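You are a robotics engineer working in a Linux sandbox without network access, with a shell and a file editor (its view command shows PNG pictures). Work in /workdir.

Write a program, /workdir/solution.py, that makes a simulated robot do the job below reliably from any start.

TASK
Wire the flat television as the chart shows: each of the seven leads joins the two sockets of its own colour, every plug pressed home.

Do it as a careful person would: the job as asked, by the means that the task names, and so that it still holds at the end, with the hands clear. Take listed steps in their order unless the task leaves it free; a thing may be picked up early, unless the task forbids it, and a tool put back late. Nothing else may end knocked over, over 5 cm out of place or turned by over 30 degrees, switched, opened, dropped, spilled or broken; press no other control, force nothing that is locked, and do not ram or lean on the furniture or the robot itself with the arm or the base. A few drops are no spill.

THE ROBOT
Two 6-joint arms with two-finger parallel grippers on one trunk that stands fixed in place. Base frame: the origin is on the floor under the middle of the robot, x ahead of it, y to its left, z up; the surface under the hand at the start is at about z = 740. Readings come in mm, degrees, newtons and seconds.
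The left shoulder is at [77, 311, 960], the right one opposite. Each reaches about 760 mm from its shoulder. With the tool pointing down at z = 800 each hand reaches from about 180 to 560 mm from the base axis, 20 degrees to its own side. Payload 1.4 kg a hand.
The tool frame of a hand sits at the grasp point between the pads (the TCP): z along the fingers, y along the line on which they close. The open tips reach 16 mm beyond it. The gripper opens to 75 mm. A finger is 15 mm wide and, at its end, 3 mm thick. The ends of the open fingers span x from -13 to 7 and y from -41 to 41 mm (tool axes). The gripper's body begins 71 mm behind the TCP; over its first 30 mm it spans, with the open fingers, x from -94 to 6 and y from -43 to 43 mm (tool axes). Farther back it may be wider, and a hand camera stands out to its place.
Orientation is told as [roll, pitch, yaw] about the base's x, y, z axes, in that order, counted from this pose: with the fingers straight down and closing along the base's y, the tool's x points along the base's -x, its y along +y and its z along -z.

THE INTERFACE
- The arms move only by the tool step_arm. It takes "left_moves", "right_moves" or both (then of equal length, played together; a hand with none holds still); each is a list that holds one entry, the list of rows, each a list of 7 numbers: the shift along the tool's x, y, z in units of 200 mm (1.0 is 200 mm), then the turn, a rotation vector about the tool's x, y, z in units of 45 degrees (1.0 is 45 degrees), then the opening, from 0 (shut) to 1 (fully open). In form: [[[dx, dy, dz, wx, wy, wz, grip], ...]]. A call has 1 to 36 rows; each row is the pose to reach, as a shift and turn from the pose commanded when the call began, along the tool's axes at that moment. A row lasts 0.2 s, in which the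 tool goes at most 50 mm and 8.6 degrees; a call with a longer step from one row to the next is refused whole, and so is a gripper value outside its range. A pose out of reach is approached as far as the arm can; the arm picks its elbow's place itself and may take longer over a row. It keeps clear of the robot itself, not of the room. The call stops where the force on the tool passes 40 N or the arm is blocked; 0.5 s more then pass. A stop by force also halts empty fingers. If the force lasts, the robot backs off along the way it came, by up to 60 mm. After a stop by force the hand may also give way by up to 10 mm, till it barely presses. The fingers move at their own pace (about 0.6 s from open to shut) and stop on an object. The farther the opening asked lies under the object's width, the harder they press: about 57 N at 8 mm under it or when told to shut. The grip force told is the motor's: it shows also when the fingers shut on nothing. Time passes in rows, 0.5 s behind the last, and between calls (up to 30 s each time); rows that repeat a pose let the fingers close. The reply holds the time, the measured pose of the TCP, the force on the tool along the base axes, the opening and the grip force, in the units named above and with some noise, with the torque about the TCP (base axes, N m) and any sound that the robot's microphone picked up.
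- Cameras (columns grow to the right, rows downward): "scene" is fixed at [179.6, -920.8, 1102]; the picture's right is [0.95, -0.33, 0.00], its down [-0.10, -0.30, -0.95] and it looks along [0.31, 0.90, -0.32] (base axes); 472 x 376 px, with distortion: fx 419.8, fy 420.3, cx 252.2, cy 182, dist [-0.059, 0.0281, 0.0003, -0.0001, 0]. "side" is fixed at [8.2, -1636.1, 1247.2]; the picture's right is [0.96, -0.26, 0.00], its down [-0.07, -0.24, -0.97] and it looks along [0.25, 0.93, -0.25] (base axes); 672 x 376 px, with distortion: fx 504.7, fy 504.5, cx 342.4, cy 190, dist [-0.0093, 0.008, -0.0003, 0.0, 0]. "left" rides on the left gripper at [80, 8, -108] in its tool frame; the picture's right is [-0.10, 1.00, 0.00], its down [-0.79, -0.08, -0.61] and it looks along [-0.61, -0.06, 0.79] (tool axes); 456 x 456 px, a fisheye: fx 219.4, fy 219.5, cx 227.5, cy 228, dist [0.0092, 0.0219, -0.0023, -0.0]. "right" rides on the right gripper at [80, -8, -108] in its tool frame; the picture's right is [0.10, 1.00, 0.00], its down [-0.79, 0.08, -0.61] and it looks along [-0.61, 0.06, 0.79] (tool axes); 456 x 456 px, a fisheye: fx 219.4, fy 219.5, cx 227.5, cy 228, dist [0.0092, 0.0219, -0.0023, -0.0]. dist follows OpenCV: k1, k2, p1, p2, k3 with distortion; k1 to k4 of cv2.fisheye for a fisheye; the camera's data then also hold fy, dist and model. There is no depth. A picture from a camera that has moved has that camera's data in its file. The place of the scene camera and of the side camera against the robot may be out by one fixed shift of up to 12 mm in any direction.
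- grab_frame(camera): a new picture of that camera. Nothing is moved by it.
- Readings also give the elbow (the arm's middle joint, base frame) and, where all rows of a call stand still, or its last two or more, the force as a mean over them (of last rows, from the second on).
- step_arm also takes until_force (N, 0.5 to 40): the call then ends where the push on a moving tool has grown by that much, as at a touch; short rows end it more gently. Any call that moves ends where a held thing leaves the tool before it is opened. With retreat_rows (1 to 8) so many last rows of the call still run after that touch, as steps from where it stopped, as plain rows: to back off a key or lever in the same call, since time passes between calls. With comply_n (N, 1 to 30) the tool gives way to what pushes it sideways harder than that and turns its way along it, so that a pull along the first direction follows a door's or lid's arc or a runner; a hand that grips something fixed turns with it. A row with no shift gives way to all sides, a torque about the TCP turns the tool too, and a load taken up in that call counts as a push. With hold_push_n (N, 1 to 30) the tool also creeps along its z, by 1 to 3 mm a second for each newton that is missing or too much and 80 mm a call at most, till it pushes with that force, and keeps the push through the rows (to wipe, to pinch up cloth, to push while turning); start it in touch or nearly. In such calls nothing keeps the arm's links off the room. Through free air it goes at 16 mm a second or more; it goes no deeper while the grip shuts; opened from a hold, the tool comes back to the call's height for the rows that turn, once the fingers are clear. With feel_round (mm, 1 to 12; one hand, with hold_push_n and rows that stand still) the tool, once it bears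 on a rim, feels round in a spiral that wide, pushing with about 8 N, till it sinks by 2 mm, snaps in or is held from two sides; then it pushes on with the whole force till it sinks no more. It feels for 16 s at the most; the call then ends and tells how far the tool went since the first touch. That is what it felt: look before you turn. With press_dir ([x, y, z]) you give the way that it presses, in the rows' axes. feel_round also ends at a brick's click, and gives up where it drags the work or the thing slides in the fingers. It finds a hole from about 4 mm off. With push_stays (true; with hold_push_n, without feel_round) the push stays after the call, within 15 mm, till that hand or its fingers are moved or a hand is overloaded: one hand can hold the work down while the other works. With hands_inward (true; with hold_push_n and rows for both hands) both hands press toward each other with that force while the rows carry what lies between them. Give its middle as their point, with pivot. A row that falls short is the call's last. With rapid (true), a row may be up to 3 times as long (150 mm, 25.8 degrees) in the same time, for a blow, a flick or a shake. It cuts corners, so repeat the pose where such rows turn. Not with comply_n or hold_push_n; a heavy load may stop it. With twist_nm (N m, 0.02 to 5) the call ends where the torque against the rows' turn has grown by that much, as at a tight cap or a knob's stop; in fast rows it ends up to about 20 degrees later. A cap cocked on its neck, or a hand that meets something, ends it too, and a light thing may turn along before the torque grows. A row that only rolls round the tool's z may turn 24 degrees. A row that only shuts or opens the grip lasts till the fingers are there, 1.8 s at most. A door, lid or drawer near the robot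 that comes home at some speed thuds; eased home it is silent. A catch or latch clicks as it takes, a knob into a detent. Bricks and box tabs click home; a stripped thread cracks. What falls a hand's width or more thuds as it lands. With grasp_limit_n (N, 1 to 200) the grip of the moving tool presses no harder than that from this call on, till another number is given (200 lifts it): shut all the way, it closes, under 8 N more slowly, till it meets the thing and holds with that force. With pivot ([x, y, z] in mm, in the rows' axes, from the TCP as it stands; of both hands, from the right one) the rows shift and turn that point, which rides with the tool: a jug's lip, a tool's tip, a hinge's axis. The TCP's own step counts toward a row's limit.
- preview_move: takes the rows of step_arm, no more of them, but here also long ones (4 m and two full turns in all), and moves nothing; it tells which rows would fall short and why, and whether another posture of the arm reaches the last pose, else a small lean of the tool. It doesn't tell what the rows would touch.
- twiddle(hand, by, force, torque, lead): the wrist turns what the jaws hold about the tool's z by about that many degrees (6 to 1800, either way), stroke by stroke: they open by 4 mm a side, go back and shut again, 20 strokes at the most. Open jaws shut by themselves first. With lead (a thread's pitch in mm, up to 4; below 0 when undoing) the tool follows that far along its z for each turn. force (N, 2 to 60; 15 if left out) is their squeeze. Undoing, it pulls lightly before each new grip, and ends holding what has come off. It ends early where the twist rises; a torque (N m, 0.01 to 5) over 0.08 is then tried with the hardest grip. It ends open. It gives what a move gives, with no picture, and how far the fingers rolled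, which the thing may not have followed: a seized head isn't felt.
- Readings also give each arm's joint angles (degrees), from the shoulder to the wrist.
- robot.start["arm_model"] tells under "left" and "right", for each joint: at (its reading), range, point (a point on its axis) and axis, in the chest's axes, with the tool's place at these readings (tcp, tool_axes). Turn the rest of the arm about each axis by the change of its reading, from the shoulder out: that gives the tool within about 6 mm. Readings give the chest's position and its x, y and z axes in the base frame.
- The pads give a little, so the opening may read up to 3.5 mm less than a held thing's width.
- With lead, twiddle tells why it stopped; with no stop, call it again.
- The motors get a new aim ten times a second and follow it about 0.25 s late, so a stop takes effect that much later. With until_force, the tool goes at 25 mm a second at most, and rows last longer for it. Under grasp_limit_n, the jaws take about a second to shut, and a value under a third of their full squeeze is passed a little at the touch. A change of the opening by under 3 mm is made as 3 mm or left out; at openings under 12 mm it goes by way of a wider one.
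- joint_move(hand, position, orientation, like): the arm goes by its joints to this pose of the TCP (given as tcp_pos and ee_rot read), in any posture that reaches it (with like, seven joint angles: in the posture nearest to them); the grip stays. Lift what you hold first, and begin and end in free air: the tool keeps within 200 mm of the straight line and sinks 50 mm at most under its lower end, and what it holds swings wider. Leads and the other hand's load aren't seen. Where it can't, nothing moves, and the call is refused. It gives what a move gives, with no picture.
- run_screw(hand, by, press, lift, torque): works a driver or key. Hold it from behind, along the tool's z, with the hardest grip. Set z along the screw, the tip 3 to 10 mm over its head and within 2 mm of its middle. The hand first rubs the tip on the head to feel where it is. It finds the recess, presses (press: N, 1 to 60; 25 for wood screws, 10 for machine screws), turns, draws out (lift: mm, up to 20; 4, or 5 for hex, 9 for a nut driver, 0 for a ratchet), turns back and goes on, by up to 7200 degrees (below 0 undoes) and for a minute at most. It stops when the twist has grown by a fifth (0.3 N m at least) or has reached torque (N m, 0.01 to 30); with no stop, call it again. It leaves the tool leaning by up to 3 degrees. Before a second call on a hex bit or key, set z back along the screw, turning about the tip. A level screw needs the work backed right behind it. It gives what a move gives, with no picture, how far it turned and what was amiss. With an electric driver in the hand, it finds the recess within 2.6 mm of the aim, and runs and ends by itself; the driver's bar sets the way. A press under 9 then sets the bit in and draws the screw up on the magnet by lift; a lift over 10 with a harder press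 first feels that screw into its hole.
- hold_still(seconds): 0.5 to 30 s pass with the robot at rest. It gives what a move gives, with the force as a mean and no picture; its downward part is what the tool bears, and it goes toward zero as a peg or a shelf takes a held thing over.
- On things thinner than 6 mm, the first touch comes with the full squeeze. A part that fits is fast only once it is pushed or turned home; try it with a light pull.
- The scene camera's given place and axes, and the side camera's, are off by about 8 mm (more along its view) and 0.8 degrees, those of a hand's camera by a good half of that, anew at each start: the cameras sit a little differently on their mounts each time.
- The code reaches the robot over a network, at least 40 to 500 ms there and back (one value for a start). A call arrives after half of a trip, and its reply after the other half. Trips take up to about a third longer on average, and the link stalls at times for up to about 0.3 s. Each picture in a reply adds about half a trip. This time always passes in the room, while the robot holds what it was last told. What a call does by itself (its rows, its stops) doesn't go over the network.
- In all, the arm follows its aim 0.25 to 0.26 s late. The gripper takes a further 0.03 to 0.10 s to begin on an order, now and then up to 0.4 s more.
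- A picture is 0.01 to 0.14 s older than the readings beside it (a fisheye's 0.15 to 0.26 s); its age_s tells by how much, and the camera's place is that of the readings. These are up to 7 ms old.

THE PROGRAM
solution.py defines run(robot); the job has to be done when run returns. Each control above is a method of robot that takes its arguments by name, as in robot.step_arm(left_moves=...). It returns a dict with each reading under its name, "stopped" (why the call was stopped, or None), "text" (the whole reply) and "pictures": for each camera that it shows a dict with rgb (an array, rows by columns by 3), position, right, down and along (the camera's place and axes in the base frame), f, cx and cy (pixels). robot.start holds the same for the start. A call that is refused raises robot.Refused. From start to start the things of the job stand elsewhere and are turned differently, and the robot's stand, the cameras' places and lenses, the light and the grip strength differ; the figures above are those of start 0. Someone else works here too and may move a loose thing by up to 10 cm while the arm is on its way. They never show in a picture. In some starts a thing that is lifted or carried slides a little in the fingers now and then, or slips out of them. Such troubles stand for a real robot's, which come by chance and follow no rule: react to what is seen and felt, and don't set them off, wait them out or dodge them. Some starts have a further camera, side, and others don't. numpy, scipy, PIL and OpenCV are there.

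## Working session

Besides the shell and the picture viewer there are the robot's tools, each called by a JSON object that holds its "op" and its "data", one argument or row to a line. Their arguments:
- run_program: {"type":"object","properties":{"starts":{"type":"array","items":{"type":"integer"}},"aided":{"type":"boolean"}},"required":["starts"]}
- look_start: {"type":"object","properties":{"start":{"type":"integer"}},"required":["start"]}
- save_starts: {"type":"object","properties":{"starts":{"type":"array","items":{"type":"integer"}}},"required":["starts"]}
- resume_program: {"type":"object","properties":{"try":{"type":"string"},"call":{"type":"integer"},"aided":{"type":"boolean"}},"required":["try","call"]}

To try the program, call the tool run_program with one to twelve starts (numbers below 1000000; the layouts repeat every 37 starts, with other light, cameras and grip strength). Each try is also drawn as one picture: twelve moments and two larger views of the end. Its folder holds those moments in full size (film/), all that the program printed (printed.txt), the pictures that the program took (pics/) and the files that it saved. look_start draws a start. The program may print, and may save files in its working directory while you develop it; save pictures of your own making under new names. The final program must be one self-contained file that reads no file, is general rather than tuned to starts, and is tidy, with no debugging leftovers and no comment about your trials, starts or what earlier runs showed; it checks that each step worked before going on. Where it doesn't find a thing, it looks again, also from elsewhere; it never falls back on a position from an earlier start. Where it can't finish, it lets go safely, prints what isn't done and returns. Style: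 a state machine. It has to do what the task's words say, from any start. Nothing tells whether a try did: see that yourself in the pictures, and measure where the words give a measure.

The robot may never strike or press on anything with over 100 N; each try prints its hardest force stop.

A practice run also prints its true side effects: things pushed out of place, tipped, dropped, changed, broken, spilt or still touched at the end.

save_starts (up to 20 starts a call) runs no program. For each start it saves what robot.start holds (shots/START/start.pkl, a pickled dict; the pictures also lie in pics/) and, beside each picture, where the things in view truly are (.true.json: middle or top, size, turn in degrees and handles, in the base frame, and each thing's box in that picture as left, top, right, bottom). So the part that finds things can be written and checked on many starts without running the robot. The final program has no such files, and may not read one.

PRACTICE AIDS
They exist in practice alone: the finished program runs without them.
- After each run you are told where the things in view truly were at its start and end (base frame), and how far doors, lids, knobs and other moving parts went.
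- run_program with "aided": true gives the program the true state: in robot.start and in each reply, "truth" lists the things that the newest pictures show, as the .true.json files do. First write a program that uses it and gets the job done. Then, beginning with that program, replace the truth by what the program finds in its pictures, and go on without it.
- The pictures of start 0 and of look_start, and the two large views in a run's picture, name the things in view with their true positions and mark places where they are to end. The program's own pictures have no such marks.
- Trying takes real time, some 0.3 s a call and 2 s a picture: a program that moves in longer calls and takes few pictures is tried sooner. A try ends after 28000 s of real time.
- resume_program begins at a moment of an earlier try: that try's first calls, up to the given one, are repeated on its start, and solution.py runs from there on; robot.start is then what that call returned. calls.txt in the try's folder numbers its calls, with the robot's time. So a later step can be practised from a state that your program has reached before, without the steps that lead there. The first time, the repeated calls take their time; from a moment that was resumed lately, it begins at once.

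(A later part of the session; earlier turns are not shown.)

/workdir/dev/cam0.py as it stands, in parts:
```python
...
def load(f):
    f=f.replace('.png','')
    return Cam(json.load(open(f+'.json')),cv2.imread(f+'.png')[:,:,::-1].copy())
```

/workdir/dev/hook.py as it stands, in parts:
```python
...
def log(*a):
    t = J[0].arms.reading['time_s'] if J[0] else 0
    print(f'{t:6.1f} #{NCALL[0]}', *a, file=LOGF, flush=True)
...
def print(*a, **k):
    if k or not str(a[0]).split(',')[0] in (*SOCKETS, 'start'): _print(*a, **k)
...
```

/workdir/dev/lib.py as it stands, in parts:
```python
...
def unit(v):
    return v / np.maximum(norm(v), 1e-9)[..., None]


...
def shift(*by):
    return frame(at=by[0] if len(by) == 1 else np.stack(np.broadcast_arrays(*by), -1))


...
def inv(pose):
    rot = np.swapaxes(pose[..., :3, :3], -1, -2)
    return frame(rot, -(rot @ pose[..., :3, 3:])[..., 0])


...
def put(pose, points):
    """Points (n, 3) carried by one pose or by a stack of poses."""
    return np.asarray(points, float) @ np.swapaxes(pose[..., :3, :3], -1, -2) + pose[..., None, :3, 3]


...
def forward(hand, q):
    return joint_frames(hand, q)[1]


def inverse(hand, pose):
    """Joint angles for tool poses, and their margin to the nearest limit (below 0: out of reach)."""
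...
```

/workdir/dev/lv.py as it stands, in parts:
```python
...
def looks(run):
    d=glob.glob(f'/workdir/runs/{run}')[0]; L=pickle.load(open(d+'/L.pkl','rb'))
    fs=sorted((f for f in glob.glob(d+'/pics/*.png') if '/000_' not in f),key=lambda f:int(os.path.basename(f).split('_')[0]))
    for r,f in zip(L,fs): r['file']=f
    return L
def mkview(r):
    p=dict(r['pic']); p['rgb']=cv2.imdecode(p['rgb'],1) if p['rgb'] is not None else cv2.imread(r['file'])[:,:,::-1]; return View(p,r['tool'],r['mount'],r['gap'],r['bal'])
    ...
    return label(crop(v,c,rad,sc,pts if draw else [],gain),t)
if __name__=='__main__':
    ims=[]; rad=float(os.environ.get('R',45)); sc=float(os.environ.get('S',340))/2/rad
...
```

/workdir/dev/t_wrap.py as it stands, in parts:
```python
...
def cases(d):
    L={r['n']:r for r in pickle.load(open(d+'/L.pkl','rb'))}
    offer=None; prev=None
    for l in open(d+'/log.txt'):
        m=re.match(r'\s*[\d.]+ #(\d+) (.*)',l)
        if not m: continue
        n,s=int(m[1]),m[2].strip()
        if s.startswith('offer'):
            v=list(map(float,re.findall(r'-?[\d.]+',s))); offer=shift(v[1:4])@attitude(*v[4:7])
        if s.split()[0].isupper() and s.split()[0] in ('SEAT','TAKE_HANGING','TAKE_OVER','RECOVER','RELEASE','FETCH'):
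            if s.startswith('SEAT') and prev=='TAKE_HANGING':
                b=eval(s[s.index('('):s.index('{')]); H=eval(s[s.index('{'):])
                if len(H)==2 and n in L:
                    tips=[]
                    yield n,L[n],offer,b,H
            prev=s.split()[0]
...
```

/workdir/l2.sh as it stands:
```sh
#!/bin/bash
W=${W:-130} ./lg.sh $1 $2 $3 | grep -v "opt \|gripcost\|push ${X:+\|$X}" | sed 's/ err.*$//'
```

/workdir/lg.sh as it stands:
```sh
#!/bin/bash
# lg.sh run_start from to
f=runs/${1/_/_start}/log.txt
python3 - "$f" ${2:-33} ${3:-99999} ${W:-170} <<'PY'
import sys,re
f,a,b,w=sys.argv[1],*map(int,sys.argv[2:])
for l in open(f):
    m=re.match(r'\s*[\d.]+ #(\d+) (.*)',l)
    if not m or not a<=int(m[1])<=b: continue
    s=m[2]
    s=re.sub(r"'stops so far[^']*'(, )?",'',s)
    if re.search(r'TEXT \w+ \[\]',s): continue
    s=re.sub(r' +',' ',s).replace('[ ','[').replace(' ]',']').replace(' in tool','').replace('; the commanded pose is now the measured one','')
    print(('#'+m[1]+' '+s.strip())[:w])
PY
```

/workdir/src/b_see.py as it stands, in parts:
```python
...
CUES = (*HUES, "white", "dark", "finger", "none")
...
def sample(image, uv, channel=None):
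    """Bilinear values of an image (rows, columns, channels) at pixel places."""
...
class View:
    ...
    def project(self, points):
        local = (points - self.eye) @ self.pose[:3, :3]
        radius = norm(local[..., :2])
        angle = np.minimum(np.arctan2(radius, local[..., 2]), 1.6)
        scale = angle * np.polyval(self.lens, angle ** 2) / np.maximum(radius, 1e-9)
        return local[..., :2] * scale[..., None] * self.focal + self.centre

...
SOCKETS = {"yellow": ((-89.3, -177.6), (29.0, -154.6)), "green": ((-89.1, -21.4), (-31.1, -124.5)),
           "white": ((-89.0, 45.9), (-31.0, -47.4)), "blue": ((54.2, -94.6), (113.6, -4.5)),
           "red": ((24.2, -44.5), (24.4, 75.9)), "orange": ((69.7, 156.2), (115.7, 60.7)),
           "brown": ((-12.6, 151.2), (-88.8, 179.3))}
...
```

```bash
cd /workdir && R=70 S=300 N=4 python dev/lv.py 034_0:163,166,172,178 && cp v/a.png v/b.png && R=228 S=400 N=3 RAW=1 python dev/lv.py 034_0:265,266,269,279,308,368 && python - <<'EOF'
from PIL import Image
a,b=Image.open('/workdir/v/a.png'),Image.open('/workdir/v/b.png')
c=Image.new('RGB',(max(a.width,b.width),a.height+b.height)); c.paste(b,(0,0)); c.paste(a,(0,b.height)); c.save('/workdir/v/a.png')
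EOF
./l2.sh 034_0 225 266 | cut -c1-110 | grep -v "plug [lr]\|hands"
```

```text
#225 TAKE_OVER green right -90 ('left', ('green', 1), -90, False) {'right': (87, 2, 'n'), 'left': (63, 3, 'n')
#225 offer 0.30 [408. -85. 1106.] [-68. 47. -131.]
#225 lower right [349. -192. 986.] [77. 41. 15.]
#227 grip right 44.0 gap 43.9 z [351.8 -193.6 985.1]
#228 pass 0.42 [308. 17. 1075.] [-42. 42. 123.] [96. 58. 90.]
#243 grip right 0 gap 11.0 z [333.2 4.8 1066.]
#244 grip left 26.0 gap 26.0 z [308.3 14.3 1073.1]
#246 TAKE_HANGING green left 52 ('left', ('green', 1), -90, False) {'right': (-91, 13, 'w')}
#246 offer 0.42 [386. -49. 1094.] [69. 42. 119.]
#251 offer 1.00 [380. -58. 1093.] [61. 45. 121.]
#265 grip left 0 gap 12.2 z [345.7 -19.8 925.5]
#266 SEAT green left ('left', ('green', 1), -90, False) {'right': (-91, 13, 'w'), 'left': (49, 2, 'n')}
```

View /workdir/v/a.png

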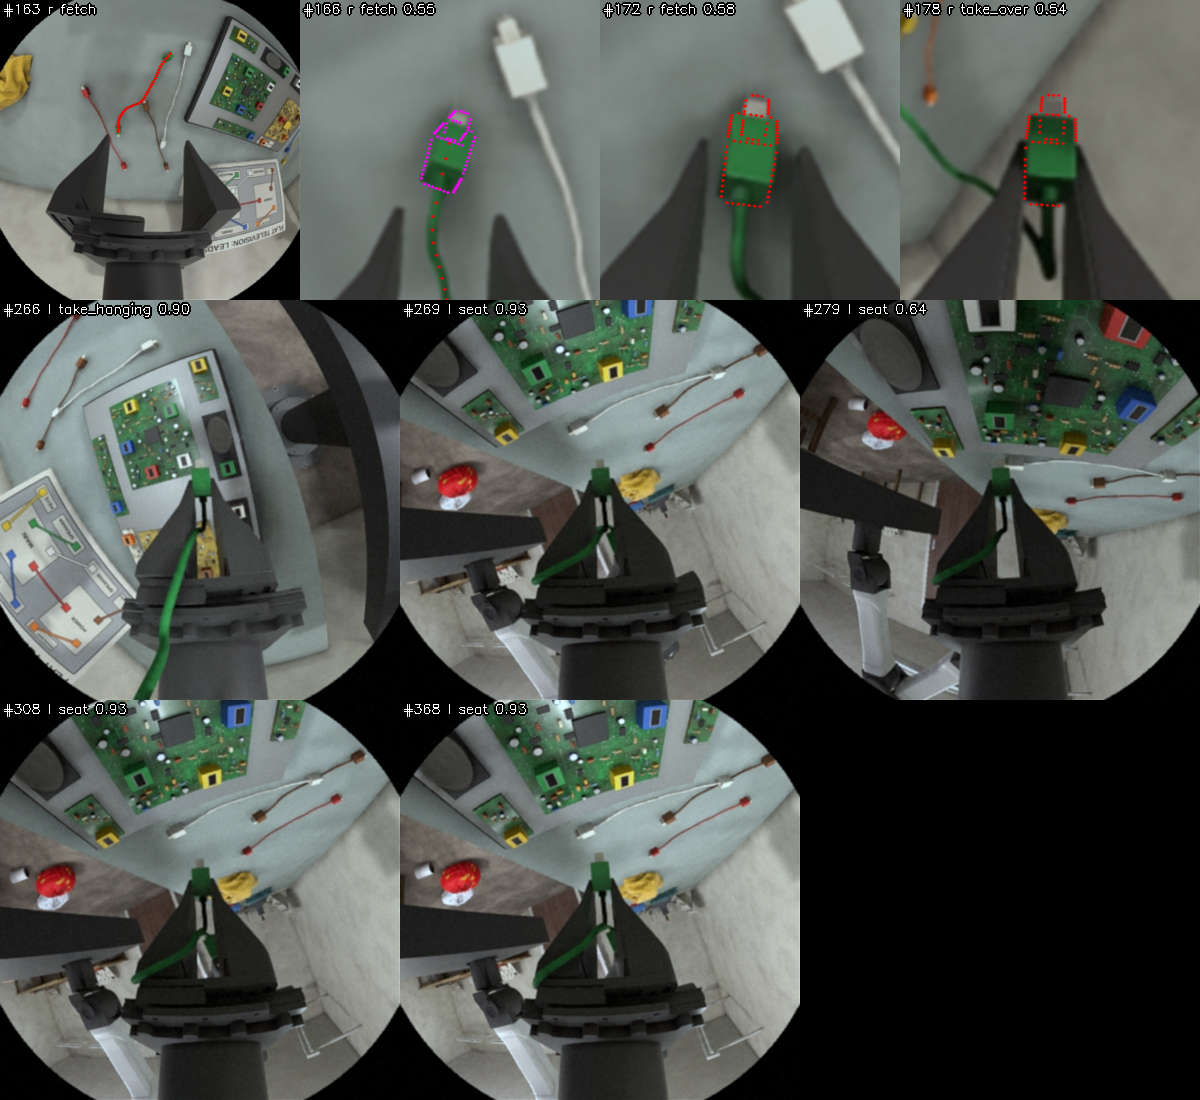

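```bash
cd /workdir && R=40 S=300 N=4 RAW=1 python dev/lv.py 034_0:166,170,172,178 && sed -n '/^def finger_outline/,/^def along_line/p;/^PLUG_/p;/^PLUGS/,/^def roll_between/p' src/b_see.py && cat > dev/t_wrap2.py <<'EOF'
from lv import *
import re
def wrapped(v,colour):
    out=[]
    for side in (1,-1):
        pts=np.array([(6,side*(v.gap/2+y*(-z-15)/2.2),z) for z in np.arange(-26,-57,-1.) for y in (0.35,0.55,0.75)])
        c=sample(v.cues,v.project(put(v.tool,pts)),CUES.index(colour)).reshape(-1,3)
        out.append(c.max(0).min())
    return np.array(out)
if __name__=='__main__':
  for d in sorted(glob.glob('/workdir/runs/03[24]_start*')):
    run=os.path.basename(d); L=looks(run); prev=None; out=[]
    for r in L:
        if r['state']=='seat' and prev!='seat':
            w=wrapped(mkview(r),r['colour'])
            if w.max()>0.3: out.append(f"#{r['n']}{r['h'][0]} {r['colour']} {w.max():.1f}")
        prev=r['state']
    print(run,out)
EOF
cd dev && python t_wrap2.py
```

```text
def finger_outline(gap, side, root=False):
    corners = np.vstack([FINGER, [(-60, 3, -58)]]) if root else FINGER[:-1]
    return (corners + [0, gap / 2, 0]) * [1, side, 1]


def along_line(corners, step):
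PLUG_TIP, PLUG_BACK, SEAT_HEIGHT = 17.0, 10.0, 10.0
PLUG_BOXES = (((0, 0, 13.5), (6.1, 12.1, 7.1)), ((0, 0, 0), (12.9, 16, 20)))
PLUG_RODS = ((2.85, -10, -14.4), (1.6, -14.4, -24))
PLUGS = {colour: Boxes([(*PLUG_BOXES[0], "none"), (*PLUG_BOXES[1], colour if colour in HUES else "none")], 1.8)
         for colour in SOCKETS}
PLUG_SKETCH = Boxes([(*box, "dark") for box in (*PLUG_BOXES, ((0, 0, -18), (3, 3, 16)))], 3.5)
PLUG_SKETCH = Boxes([(*box, "dark") for box in (*PLUG_BOXES, ((0, 0, -18), (3, 3, 16)))], 3.5)
OPPONENT = unit(np.array([(1, 1, 1), (1, -1, 0), (1, 1, -2.0)]))


def roll_between(a, b):
032_start0 []
032_start1 []
032_start10 []
032_start13 []
032_start18 ['#835r yellow 1.0']
032_start2 []
032_start4 []
032_start5 ['#110r green 1.0']
032_start6 []
032_start7 ['#442r yellow 1.0']
034_start0 ['#269l green 1.0', '#368l green 1.0']
034_start11 []
034_start14 []
034_start15 []
034_start16 []
034_start17 []
034_start18 []
034_start19 []
034_start3 []
034_start5 []
034_start8 []
034_start9 []
```

View /workdir/v/a.png

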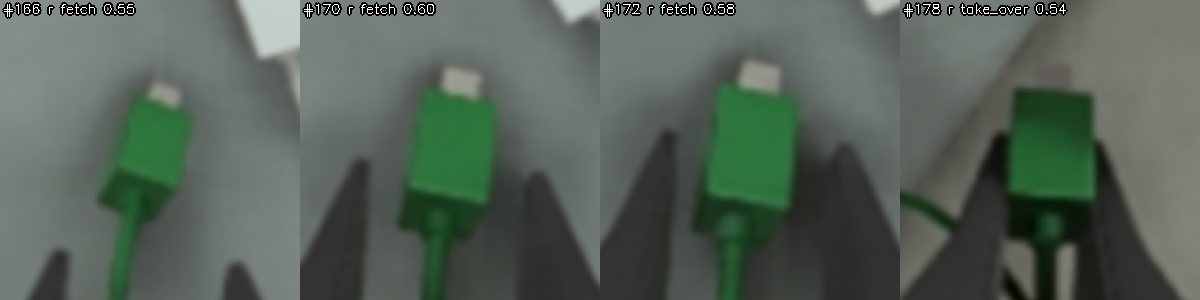

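```bash
cd /workdir && X="plug [lr]" ./l2.sh 034_0 529 560 | cut -c1-110;  ./l2.sh 034_0 1223 1245 | cut -c1-110; R=228 S=450 N=3 python dev/lv.py 034_0:1225,1227,1229
```

```text
#529 TAKE_HANGING green right 64 ('right', ('green', 0), 90, False) {'left': (53, 3, 'n')}
#529 offer 0.32 [435. 53. 1125.] [-32. 33. 114.]
#536 offer 1.89 [454. 43. 1106.] [-15. 35. 102.]
#555 SETBACK the fingers do not get round the plug
#555 RECOVER green right {'left': (53, 3, 'n')}
#556 LAY_DOWN green right ('right', ('green', 0), 90, False) {'left': (53, 3, 'n')}
#559 grip left 26 gap 26.0 z [383.8 282.3 776.7]
#560 FETCH orange right ('left', ('orange', 1), 0, False) {}
#1223 rise lag [12.9 11.3]
#1223 FETCH green right ('left', ('green', 1), -90, False) {}
#1245 SETBACK the lead was not found
#1245 RECOVER green right {}
#1245 FETCH green right ('left', ('green', 1), -90, False) {}
```

View /workdir/v/a.png

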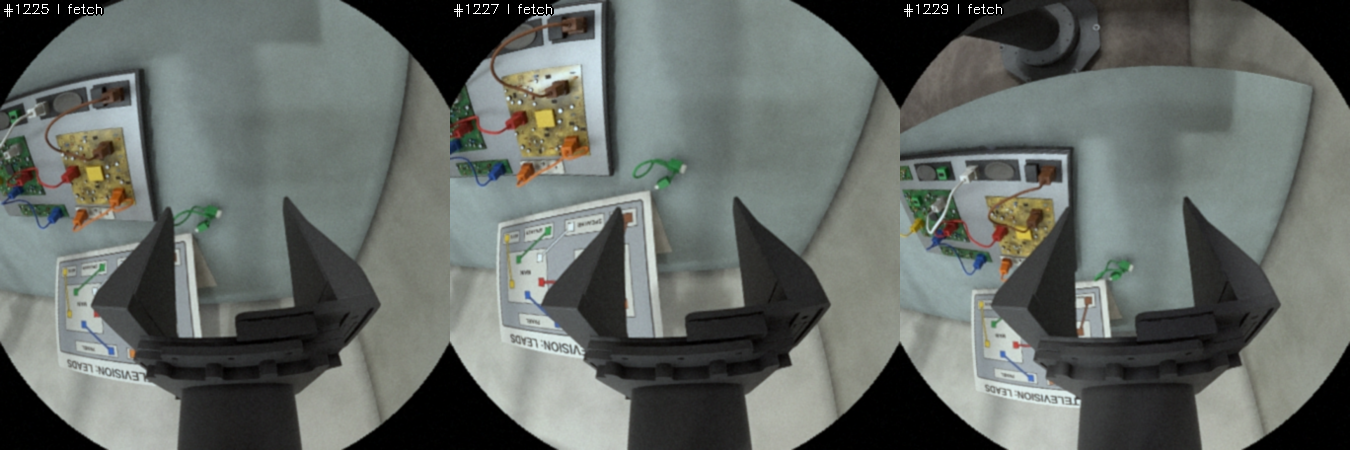

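```bash
cd /workdir && X="plug [lr]\|tip " ./l2.sh 034_3 716 852 | cut -c1-150;  ./l2.sh 034_3 851 960 | cut -c1-100 | grep -v hands | head -48
```

```text
#716 SEAT yellow right ('right', ('yellow', 0), 90, False) {'right': (57, 3, 'n')}
#731 ENTER [-5. 2.6 0.5] (14.0, -12.0) [6.7 -6.6 -6.5] False
#758 FEEL {'left': np.float64(-0.5835717508974589), 'right': np.float64(0.32959154528524826)}
#759 ENTER [-5. 3. 0.5] (14.0, -12.0) [2.4 0.1 -8.5] True
#763 TEXT step_arm ["right hand out of reach, approached as far as the arm can: row 3 (row 3: the arm would meet the robot's body;
#766 TEXT step_arm ["right hand out of reach, approached as far as the arm can: row 8 (row 8: the arm would meet the robot's body;
#769 PRESS False
#776 ENTER [-1.5 2.6 0.5] (17.0, -12.0) [2.4 0.4 -7.9] True
#780 TEXT step_arm ["right hand out of reach, approached as far as the arm can: row 3 (row 3: the arm would meet the robot's body;
#783 TEXT step_arm ["right hand out of reach, approached as far as the arm can: row 8 (row 8: the arm would meet the robot's body;
#786 PRESS False
#797 ENTER [-8.5 2.2 0.5] (17.0, -12.0) [-1. 0.5 -2.7] True
#798 TEXT step_arm ['heard: pop, snap']
#799 PRESS True
#799 RELEASE yellow right ('right', ('yellow', 0), 90, False) {'right': (57, 3, 'n')}
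#800 grip right 26 gap 26.2 z [273. -86.8 794.8]
#802 rise lag [25.2 23.6]
#802 INSPECT None right ('right', ('yellow', 0), 90, False) {}
#820 UNPLUG yellow right ('right', ('yellow', 0), 90, False) {}
#827 TEXT step_arm ['heard: pop']
#828 grip right 0 gap 0.0 z [283.3 -69.2 797.8]
#830 grip right 32 gap 32.0 z [283.1 -69.1 797.9]
#831 SETBACK the plug does not come out
#831 RECOVER yellow right {}
#833 INSPECT None right ('right', ('yellow', 0), 90, False) {}
#851 FETCH yellow right ('right', ('yellow', 1), 90, False) {}
#851 FETCH yellow right ('right', ('yellow', 1), 90, False) {}
#863 lead yellow 0.31 [253. -9.2 744.] [426.1 -139.8 744.]
#873 lead yellow 0.55 [354.9 -124.2 744.] [310.3 -65.2 744.]
#873 lead yellow 0.33 [334.6 -116.3 762.6] [357.1 20.4 770.5]
#873 pick left 6.13 [352. -124. 760.] -60 False
#873 pick right 6.58 [352. -124. 760.] -60 False
#873 pick left 0.70 [318. -79. 759.] -80 False
#873 pick right 1.55 [318. -79. 759.] -80 False
#876 lead yellow 0.86 [298.1 -64.4 744.] [232.3 -37.8 744.]
#876 plug l 0.66 [36.6 -4.1 32.8] -79 -26 d [3.2 25.1 -13.1 -0.2 -1.8 63.9]
#878 plug l 0.52 [12.7 -1.2 39.8] -87 -27 d [-4.9 -0.5 6.5 -4.9 5.4 -1.1]
#880 plug l 0.83 [20.5 3.4 18.5] -75 -21 d [16. 6. -10.7 9.3 -10.3 6.3]
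#882 plug l 0.84 [20.1 3.6 19.4] -75 -21 d [2.3 0.4 -2.2 0.8 -0.4 -0.3]
#884 plug l 0.78 [19.7 3.6 20.1] -75 -21 d [2.7 0.8 -2.4 -0. 0.2 0.2]
#886 plug l 0.81 [20.1 3.8 19.] -75 -21 d [4.2 1.3 -3.9 -0.2 0.3 -0.1]
#888 plug l 0.79 [20.3 3.9 18.7] -74 -21 d [3.7 1. -3.2 -0.1 -0.3 -0.2]
#888 SETBACK the fingers do not get round the plug
#888 RECOVER yellow right {}
#891 rise lag [24.9 25.6]
#891 FETCH yellow right ('right', ('yellow', 1), 90, False) {}
#893 lead yellow 0.62 [348.4 -125.2 744.] [296. -71.4 744.]
#895 lead yellow 0.36 [320.8 -103.5 744.] [356.3 -44.4 744.]
#899 lead yellow 0.32 [351.4 -108.6 744.] [308.6 48.8 744.]
#899 pick left 6.46 [347. -125. 760.] -70 False
#899 pick right 1.58 [362. -134. 759.] -80 False
#899 pick left 2.38 [292. -90. 752.] -100 False
#902 lead yellow 0.99 [332.3 -115.1 744.] [250.2 -76.3 744.]
#902 plug r 0.23 [28.4 2.8 79.9] -105 74 d [4.9 -22.4 14.4 -25.7 0.6 -17.3]
#902 pick right 3.79 [349. -124. 752.] -100 False
#904 plug r 0.31 [-6.2 -1.8 42.1] -101 -80 d [-1.3 -15. 20.8 -1.1 -7.4 10.3]
#906 plug r 0.34 [-8.2 -2.1 29.6] -100 -81 d [-1.4 -15.9 22.8 -0.5 -8.7 8.7]
#908 plug r 0.30 [-3.1 -0.9 17.6] -98 -80 d [-2.2 -10.1 21. 0.7 -7.9 10.]
#910 plug r 0.29 [-4.6 -1. 18.9] -98 -80 d [-2.1 -11.8 21.6 1.2 -8. 9.4]
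#912 plug r 0.29 [-4.6 -1.6 19.] -98 -79 d [-2.1 -11.9 21.6 1.4 -7.1 10.2]
#914 plug r 0.34 [-4.7 -0.9 18.8] -100 -80 d [-2.1 -11.7 21.6 -1.1 -8.3 9.6]
#915 grip right 0 gap 15.3 z [348.6 -126.7 755.5]
#918 plug r 0.04 [10.8 -1.4 19.7] -100 2 d [10. -1.4 6.1 -10.1 0.4 2.1]
#918 plug r 0.04 [-3.1 -2.1 60.5] -110 3 d [52.5 -2.1 12.8 -4.1 -10.3 3.1]
#918 TAKE_OVER yellow left 64 ('right', ('yellow', 1), 90, False) {'right': (-100, 12, 'w')}
#918 pass 0.34 [337. -231. 1053.] [33. 32. 141.] [-47. 101. -68.]
#920 plug r 0.03 [24.5 2.1 14.5] -100 2 d [2.5 2.1 -6.5 0.4 -0. 1.6]
#920 plug r 0.00 [17. 1.2 27.3] -103 1 d [16.4 1.2 -1.3 0.9 -3.2 0.6]
#938 TEXT step_arm ['stopped in row 6 (left hand): the held thing left the tool']
#940 SETBACK a move was stopped (stopped in row 6 (left hand): the held thing left the tool)
#940 RECOVER yellow left {'right': (-100, 12, 'w')}
#941 grip left 26 gap 25.8 z [344.8 -195.5 1043.8]
#942 TAKE_OVER yellow left 64 ('right', ('yellow', 1), 90, False) {'right': (-100, 12, 'w')}
#942 pass 0.39 [427. -130. 1061.] [79. 52. 155.] [-15. 92. -47.]
```

```bash
cd /workdir && grep "#763\|#766" runs/034_start3/log.txt | cut -c1-330; X="plug [lr]" ./l2.sh 034_3 716 800 | grep tip | cut -c1-100 | awk 'NR%2==1' ; R=228 S=330 N=4 RAW=1 python dev/lv.py 034_3:719,757,795,804,826,873,902,918
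```

```text
1557.8 #763    TEXT step_arm ["right hand out of reach, approached as far as the arm can: row 3 (row 3: the arm would meet the robot's body; short by 10.0 mm and 2.0 degrees)", 'stopped in row 4 (right hand): the arm was blocked; the commanded pose is now the measured one']
1561.5 #766    TEXT step_arm ["right hand out of reach, approached as far as the arm can: row 8 (row 8: the arm would meet the robot's body; short by 4.0 mm and 1.0 degrees)"]
#719 tip [-0.6 -11.3 43.4] h 43.2 rot [12.9 13.4 0.3] true [10.3 -14.8 43.3] -4.0 16
#723 tip [-1.6 -2.7 9.3] h 8.7 rot [10.3 14. -1.4] true [9.9 -5.7 8.3] -6.0 16
#727 tip [-2.6 -1. 8.8] h 7.8 rot [11. 13.4 -2.4] true [9.5 -5.1 8.2] -6.0 16
#734 tip [-2.2 -2.6 8.9] h 8.1 rot [10.9 13.6 -2.] true [9.7 -6.6 8.8] -6.0 16
#738 tip [-4.2 -2.2 8.3] h 6.8 rot [12. 13.2 -0.2] true [8. -6.3 8.3] -5.0 16
#742 tip [-3.7 -1.4 9.] h 7.6 rot [10.3 13.5 -1.6] true [8.1 -6.6 8.1] -5.0 15
#747 tip [-1.8 -1. 10.7] h 10.0 rot [10.4 13.8 -1.1] true [8.6 -8.2 9.5] -5.0 16
#751 tip [-2. -1. 7.2] h 6.5 rot [10.8 13.2 -1.5] true [9.8 -6.4 7.3] -5.0 15
#755 tip [-1.9 -0.9 9.] h 8.4 rot [10.9 13.2 -1.2] true [9.8 -6. 8.9] -5.0 16
#772 tip [3.7 2.4 6.4] h 8.0 rot [12.6 17.1 -1.5] true [15. -2.4 5.4] -6.0 19
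#789 tip [-2.7 1.2 8.9] h 7.7 rot [11. 16.7 -0.4] true [8.4 -4. 8.3] -5.0 18
#793 tip [-6.5 0.1 8.6] h 5.9 rot [11.5 16.7 -1.7] true [5. -5.1 7.4] -6.0 18
```

View /workdir/v/a.png

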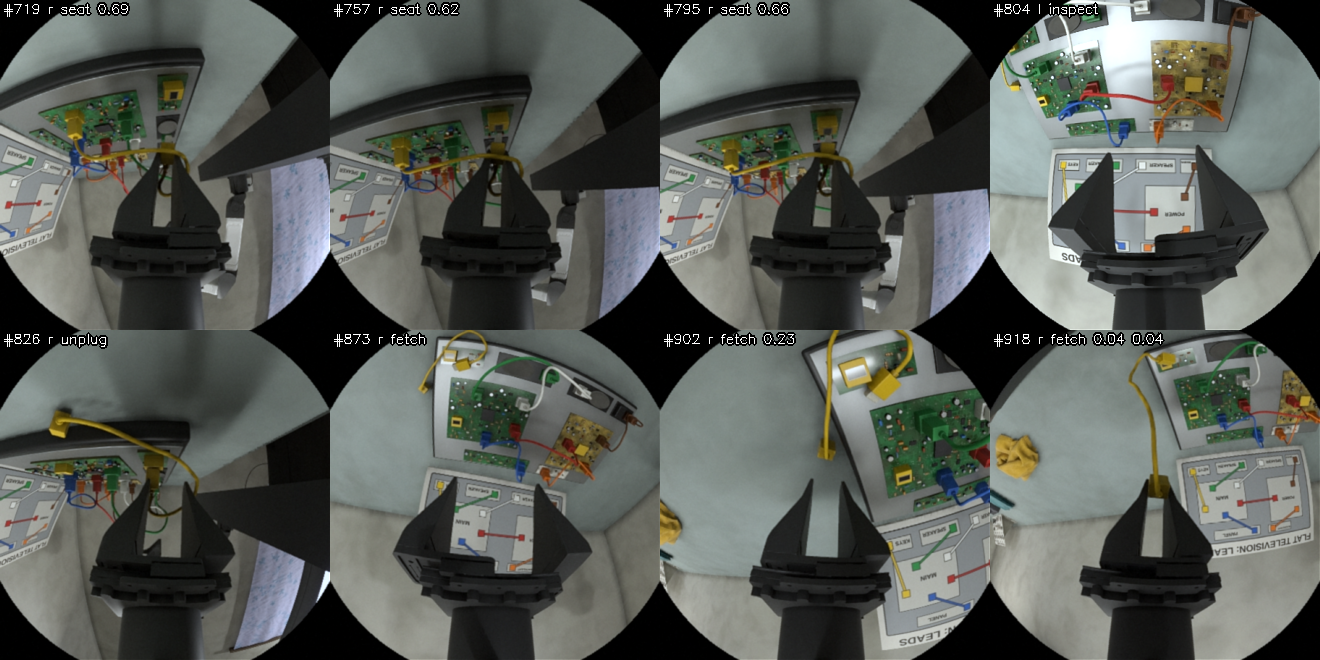

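```bash
cd /workdir/dev && cat > t_wind.py <<'EOF'
from lv import *
import re
np.set_printoptions(precision=1, suppress=True, linewidth=200)
rows=[]
for d in sorted(glob.glob('/workdir/runs/03[24]_start*')):
    L=pickle.load(open(d+'/L.pkl','rb')); prev=None; cur=None
    for l in open(d+'/log.txt'):
        m=re.match(r'\s*[\d.]+ #(\d+) (.*)',l)
        if not m: continue
        n,s=int(m[1]),m[2].strip(); w=s.split()[0]
        if w in ('SEAT','TAKE_HANGING','TAKE_OVER','RECOVER','RELEASE','FETCH'):
            if cur: cur['calls']=n-cur['n']; cur['end']=w; rows.append(cur); cur=None
            if w=='SEAT':
                b=eval(s[s.index('('):s.index('{')]); H=eval(s[s.index('{'):]); h=b[0]
                if len(H)==1 and prev=='TAKE_OVER':
                    r0=[r for r in L if r['n']<=n and r['h']==h][-1]; r1=[r for r in L if r['n']>n and r['h']==h][0]
                    anchor=put(r0['tv'],[(*SOCKETS[b[1][0]][1-b[1][1]],45)])[0]
                    q0,q1=inverse(h,r0['tool'])[0],inverse(h,shift(0,0,65)@r1['tool'])[0]
                    T=forward(h,np.linspace(q0,q1,25)); u=unit(put(inv(T),[anchor])[:,0]-[-10,0,0])
                    phi=np.degrees(np.unwrap(np.arctan2(u[:,1],-u[:,0])))
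                    k=np.argmax(np.abs(phi)>180)
                    cur=dict(run=d[-12:].split('/')[-1],n=n,b=b,u0=u[0],phi0=phi[0],phi1=phi[-1],mx=np.abs(phi).max(),uz=u[k,2] if k else None)
            prev=w
for r in rows:
    if r['mx']>150 or r['calls']>40: print(r['run'],r['n'],r['b'][0][0],*r['b'][1],r['b'][2],'u0',r['u0'],'phi',round(r['phi0']),round(r['phi1']),'max',round(r['mx']),'uz',r['uz'] and round(r['uz'],1),'calls',r['calls'],r['end'][:3])
print(len(rows), np.percentile([abs(r['phi0']) for r in rows],[10,50,90]))
EOF
python t_wind.py
```

```text
032_start0 985 r blue 0 90 u0 [ 0.4 -0.5  0.8] phi -128 -454 max 454 uz 1.0 calls 10 REL
032_start0 1099 r yellow 0 90 u0 [-0.2  0.3  1. ] phi 57 254 max 254 uz 0.9 calls 10 REL
032_start1 431 r green 1 90 u0 [ 0.9  0.4 -0.2] phi 154 67 max 154 uz None calls 12 REL
032_start1 650 r yellow 0 90 u0 [-0.4  0.6  0.7] phi 56 255 max 255 uz 0.9 calls 29 REL
032_start1 763 l orange 0 -90 u0 [ 0.1 -0.2  1. ] phi -118 -249 max 269 uz 1.0 calls 12 REL
032_start10 593 r yellow 0 90 u0 [0.4 0.6 0.7] phi 122 237 max 237 uz 0.8 calls 38 REL
032_start10 699 l brown 1 -90 u0 [ 0.6 -0.8  0.2] phi -129 -221 max 221 uz 0.9 calls 74 REC
032_start13 572 r yellow 0 90 u0 [-0.2  0.3  0.9] phi 53 235 max 235 uz 0.9 calls 10 REL
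032_start18 832 r yellow 0 90 u0 [-0.3  0.5  0.8] phi 60 254 max 254 uz 0.8 calls 12 REL
032_start2 423 r yellow 0 90 u0 [ 0.9  0.4 -0.2] phi 157 231 max 231 uz 0.5 calls 12 REL
032_start2 518 l orange 0 -90 u0 [0.3 0.7 0.6] phi 109 445 max 445 uz 1.0 calls 14 REL
032_start2 593 l brown 1 -90 u0 [ 0.5 -0.8  0.1] phi -122 -220 max 220 uz 0.8 calls 13 REL
032_start4 340 r yellow 0 90 u0 [0.  0.5 0.9] phi 93 231 max 231 uz 0.7 calls 12 REL
032_start4 438 l orange 0 -90 u0 [0.4 0.4 0.8] phi 134 450 max 450 uz 1.0 calls 14 REL
032_start5 500 l white 0 -90 u0 [ 0.9 -0.3 -0.3] phi -164 -286 max 286 uz 1.0 calls 12 REL
032_start5 602 l red 1 -90 u0 [ 0.8 -0.3 -0.5] phi -159 -100 max 159 uz None calls 14 REC
032_start5 1037 r yellow 0 90 u0 [-0.5  0.2  0.8] phi 23 253 max 253 uz 1.0 calls 12 REL
032_start6 481 l orange 0 -90 u0 [ 0.1 -0.4  0.9] phi -98 -262 max 275 uz 1.0 calls 10 REL
032_start6 585 r green 1 90 u0 [ 1.   0.2 -0.2] phi 167 65 max 167 uz None calls 35 REL
032_start6 724 r yellow 0 90 u0 [0.  0.5 0.9] phi 90 234 max 235 uz 0.9 calls 8 REC
032_start6 881 l brown 1 -90 u0 [-0.4 -0.6  0.7] phi -56 -249 max 251 uz 1.0 calls 19 REL
032_start7 236 l white 0 -90 u0 [ 1.   0.2 -0.1] phi 166 96 max 177 uz None calls 12 REL
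032_start7 439 r yellow 0 90 u0 [0.1 0.8 0.6] phi 96 240 max 240 uz 0.9 calls 15 REL
032_start7 622 l brown 1 -90 u0 [ 0.8 -0.5 -0.1] phi -147 -243 max 243 uz 0.9 calls 25 REL
034_start0 647 l orange 0 0 u0 [ 0.9  0.3 -0.3] phi 164 235 max 235 uz 0.6 calls 10 REL
034_start11 223 l orange 0 0 u0 [ 0.8 -0.5 -0.3] phi -152 -122 max 161 uz None calls 19 REL
034_start11 517 r green 1 90 u0 [ 0.9  0.4 -0.3] phi 158 59 max 158 uz None calls 23 REL
034_start14 351 r green 1 90 u0 [ 0.9  0.4 -0.3] phi 157 71 max 157 uz None calls 12 REL
034_start14 609 r yellow 0 90 u0 [-0.3  0.6  0.8] phi 65 236 max 236 uz 0.9 calls 9 REL
034_start15 327 l orange 0 0 u0 [ 0.8 -0.4 -0.4] phi -153 -128 max 175 uz None calls 13 REL
034_start16 196 l white 0 -90 u0 [ 0.1 -0.5  0.9] phi -102 -279 max 279 uz 1.0 calls 11 REL
034_start16 724 l orange 0 0 u0 [ 0.9 -0.4 -0.3] phi -154 -124 max 174 uz None calls 12 REL
034_start16 833 r yellow 0 90 u0 [-0.3  0.3  0.9] phi 45 238 max 238 uz 0.9 calls 11 REL
034_start17 372 r yellow 0 90 u0 [-0.3  0.4  0.9] phi 54 236 max 236 uz 0.9 calls 9 REL
034_start17 468 l orange 0 -90 u0 [0.2 0.7 0.7] phi 107 445 max 445 uz 1.0 calls 10 REL
034_start17 750 l brown 1 -90 u0 [ 0.9 -0.5 -0.1] phi -151 -210 max 210 uz 0.8 calls 60 REC
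034_start18 676 r yellow 0 90 u0 [-0.1  0.5  0.9] phi 83 246 max 246 uz 0.8 calls 60 REC
034_start19 763 r yellow 0 90 u0 [-0.3  0.5  0.8] phi 58 255 max 255 uz 0.9 calls 9 REL
034_start19 969 l brown 1 -90 u0 [-0.3 -0.6  0.8] phi -61 -228 max 244 uz 1.0 calls 9 REL
034_start3 221 l white 0 -90 u0 [-0.  -0.5  0.9] phi -87 -285 max 292 uz 1.0 calls 18 REL
034_start3 625 l brown 1 -90 u0 [-0.2 -0.6  0.8] phi -67 -253 max 259 uz 0.9 calls 13 REL
034_start3 716 r yellow 0 90 u0 [ 0.9  0.3 -0.2] phi 161 254 max 254 uz 0.2 calls 83 REL
034_start5 188 l white 0 -90 u0 [ 0.1 -0.9  0.5] phi -95 -283 max 283 uz 1.0 calls 14 REL
034_start5 581 r yellow 0 90 u0 [-0.2  0.5  0.8] phi 70 251 max 251 uz 0.9 calls 13 REL
034_start8 211 l orange 0 0 u0 [ 0.8 -0.7  0.1] phi -139 -121 max 153 uz None calls 11 REL
034_start8 696 l brown 1 -90 u0 [ 0.8 -0.5 -0.3] phi -146 -221 max 221 uz 0.8 calls 9 REL
034_start9 246 l orange 0 0 u0 [ 0.8 -0.5 -0.3] phi -145 -122 max 161 uz None calls 8 REL
034_start9 758 r yellow 0 90 u0 [-0.1  0.5  0.9] phi 82 236 max 236 uz 0.8 calls 9 REL
85 [ 15.2  69.9 156.2]
```

```bash
cd /workdir && ./l2.sh 034_3 1092 1126 | cut -c1-100 | head -14; ./l2.sh 034_16 311 392 | cut -c1-100 | grep -v "hands"|head -60;  R=228 S=330 N=4 python dev/lv.py 034_3:1094,1107 034_16:342,344,353,369,380,383
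```

```text
#1092 FETCH yellow left ('right', ('yellow', 1), 90, False) {}
#1094 lead yellow 0.52 [469. -322. 744.] [322.9 -370.4 744.]
#1096 lead yellow 0.45 [471.2 -320.6 744.] [324.2 -371.3 744.]
#1098 lead yellow 0.41 [343.6 -320.6 744.] [482.3 -371.6 744.]
#1100 lead yellow 0.51 [469.9 -322. 744.] [317.9 -356.8 744.]
#1102 lead yellow 0.48 [343.4 -324.8 744.] [454.3 -355.1 744.]
#1106 pick right 0.60 [470. -319. 759.] 87 False
#1106 pick right 0.60 [324. -368. 759.] 87 False
#1109 SETBACK the lead is no longer there
#1109 RECOVER yellow left {}
#1109 FETCH yellow left ('right', ('yellow', 1), 90, False) {}
#1111 lead yellow 0.53 [343.8 -319.9 744.] [452.4 -360.4 744.]
#1113 lead yellow 0.52 [469.6 -321.8 744.] [354.6 -368.6 744.]
#1115 lead yellow 0.46 [343.2 -324.4 744.] [456.2 -351.1 744.]
#311 rise lag [6.3 6.3]
#311 FETCH blue left ('right', ('blue', 0), 90, False) {}
#313 lead blue 0.99 [188.7 394.8 744.] [425.2 412.2 744.]
#313 pick left 1.16 [199. 396. 756.] 54 False
#313 pick left 0.61 [441. 415. 759.] -80 False
#316 lead blue 0.99 [417.7 406.2 744.] [327.3 397.8 744.]
#316 plug l 0.84 [21.9 -13.5 60.5] -81 -89 d [-1.9 1.5 12.8 -2.5 -3.1 2.4]
#316 pick left 0.60 [448. 407. 759.] -80 False
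#318 plug l 0.78 [20.4 -0.8 35.1] -82 -87 d [0.5 -0. 1.3 -0.5 0.3 0.4]
#320 plug l 0.77 [20.2 -0.9 20.3] -82 -87 d [0.2 0.4 0.1 0.2 -0. 0.1]
#322 plug l 0.85 [17.4 -0.4 8.5] -83 -88 d [-0.9 -0.9 0.7 -0.5 -0.3 -0.6]
#323 grip left 0 gap 4.7 z [450.1 407.6 758.4]
#326 plug l 0.88 [17.8 -0.1 7.8] -83 -89 d [-0.1 -0.3 0.2 -0.1 0.8 0.7]
#326 TAKE_OVER blue right 52 ('right', ('blue', 0), 90, False) {'left': (-83, 13, 'n')}
#326 pass 0.35 [304. -1. 1107.] [-90. 38. -145.] [66. 102. -20.]
#328 plug l 0.88 [17.8 0.1 7.8] -83 -89 d [0.1 0. 0. -0.1 0.2 0.9]
#329 plug r 0.80 [5.6 -0.4 66.4] 54 -89 d [-5. -8.4 1.6 4.2 -0. 1.9]
#331 plug r 0.85 [-5.3 -5.4 38.9] 52 -87 d [-0.7 0.7 -1.4 -3.5 0.2 0.7]
#333 plug r 0.76 [1.9 -0.3 24.6] 53 -89 d [0.1 0.3 0.3 0.8 -0. -1.2]
#335 plug r 0.78 [3.4 -0.8 11.9] 55 -89 d [0.3 -1.8 0.3 1.3 -0.2 -0.7]
#336 grip right 0 gap 12.0 z [293.4 -31.4 1107.2]
#337 grip left 26.0 gap 25.7 z [305.6 2.3 1108.5]
#339 plug r 0.86 [3.5 -0.4 12.1] 55 -88 d [-0.4 0.1 0.2 0. 0. 1.6]
#339 TAKE_HANGING blue left 52 ('right', ('blue', 0), 90, False) {'right': (55, 3, 'n')}
#339 offer 0.46 [343. -84. 1094.] [49. 29. -60.]
#342 plug l -0.03 [45. 30. 108.1] 14 -86 d [-8.3 -28. 4.9 36.1 10. 48.7]
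#342 plug l -0.09 [95.2 4.2 63.9] 24 -66 d [-41.6 34.9 14.8 26.3 11.3 72.3]
#342 plug l -0.07 [2.9 -103.5 79.4] 77 8 d [81. 69.3 -49.7 -42.3 -8.9 -36.7]
#344 plug l 0.02 [73.8 58. 72.1] 67 70 d [4.7 35.4 0.5 -22.3 22.9 -11.]
#344 plug l 0.14 [69.2 129.2 99.5] 21 54 d [-60.5 -1.9 14.5 34. -2. -27.8]
#344 plug l 0.50 [76. 181.1 197.3] 19 -21 d [-97.2 -82.5 81.2 32.1 25. -101.9]
#344 offer 0.69 [424. -225. 1117.] [13. 32. -73.]
#347 plug l -0.19 [49.9 24.5 80.3] 59 89 d [15.8 4.3 0.3 8.5 -7.1 -1.6]
#347 plug l -0.19 [52.8 8.8 76.9] 51 -89 d [0. 0. 0. 0. 0. -0.]
#347 plug l 0.03 [-18.8 21.7 32.3] 28 74 d [15.6 10.8 -83.2 -22.1 -5.3 -16.5]
#349 plug l 0.35 [28.4 -135. 157.4] 94 -34 d [-67. 74. 29.2 55.7 28.5 67.2]
#349 plug l -0.12 [58.7 -80.3 74.2] 51 81 d [0. 0. 0. -0. -0. 0.]
#349 plug l -0.12 [58.7 -80.3 74.2] 51 81 d [0. 0. 0. -0. -0. 0.]
#349 SETBACK the hanging plug is not to be seen
#349 RECOVER blue left {'right': (55, 3, 'n')}
#350 TAKE_HANGING blue left 52 ('right', ('blue', 0), 90, False) {'right': (55, 3, 'n')}
#350 offer 0.52 [311. -12. 1077.] [73. 28. -42.]
#353 plug l -0.04 [90.4 -21.4 143.9] 34 -26 d [23.8 2.5 60.4 26. 23.7 93.7]
#353 plug l 0.24 [85.6 4. 79.4] 19 -40 d [-22. 29.8 15.9 31.6 -18.1 74.8]
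#353 plug l -0.18 [50. 0.7 98.] 51 59 d [0. 0. 0. -0. -0. 0.]
#355 plug l 0.26 [36.9 39.7 144.9] 23 79 d [10.7 -57.1 13.7 29. -5.3 -31.1]
#355 plug l 0.21 [36.3 37.8 155.5] 21 -74 d [9.6 -65.9 19.8 23.5 -26.1 -9.2]
#355 plug l 0.19 [33.7 41.4 167.7] 26 1 d [2.5 -75.3 25.2 9.7 -27.3 68.4]
#355 SETBACK the hanging plug is not to be seen
#355 RECOVER blue left {'right': (55, 3, 'n')}
#356 TAKE_HANGING blue left 52 ('right', ('blue', 0), 90, False) {'right': (55, 3, 'n')}
#356 offer 0.48 [334. -18. 1084.] [65. 28. -53.]
#359 plug l 0.14 [77.7 37.7 153.5] 61 -18 d [-18.5 -42. 55.9 -4.6 -8.9 -78.5]
#359 plug l 0.47 [63.6 113.2 236.3] 21 -7 d [-48.7 -143.1 96.3 39.2 16. -72.9]
#359 plug l 0.30 [64. 108.9 222.2] 26 -49 d [-50.5 -131.1 87.8 24.8 -15.7 65.2]
#359 offer 1.13 [446. -136. 1144.] [42. 38. -94.]
#362 plug l 0.10 [37.1 33.7 40.9] 31 1 d [-33.2 -40.1 -17.1 -5. -2.2 -23.3]
#362 plug l 0.05 [-18.9 33.8 64.8] -16 -58 d [20.4 -68.7 -21.1 38.1 21.4 72.5]
#362 plug l 0.14 [-14.3 30.6 42.3] -2 8 d [4.9 -67.6 -38.3 3.8 26.8 -30.]
#364 plug l -0.20 [28.7 -54.9 65.9] 29 8 d [5.9 -15.4 -2.1 -0.5 -0.6 30.1]
```

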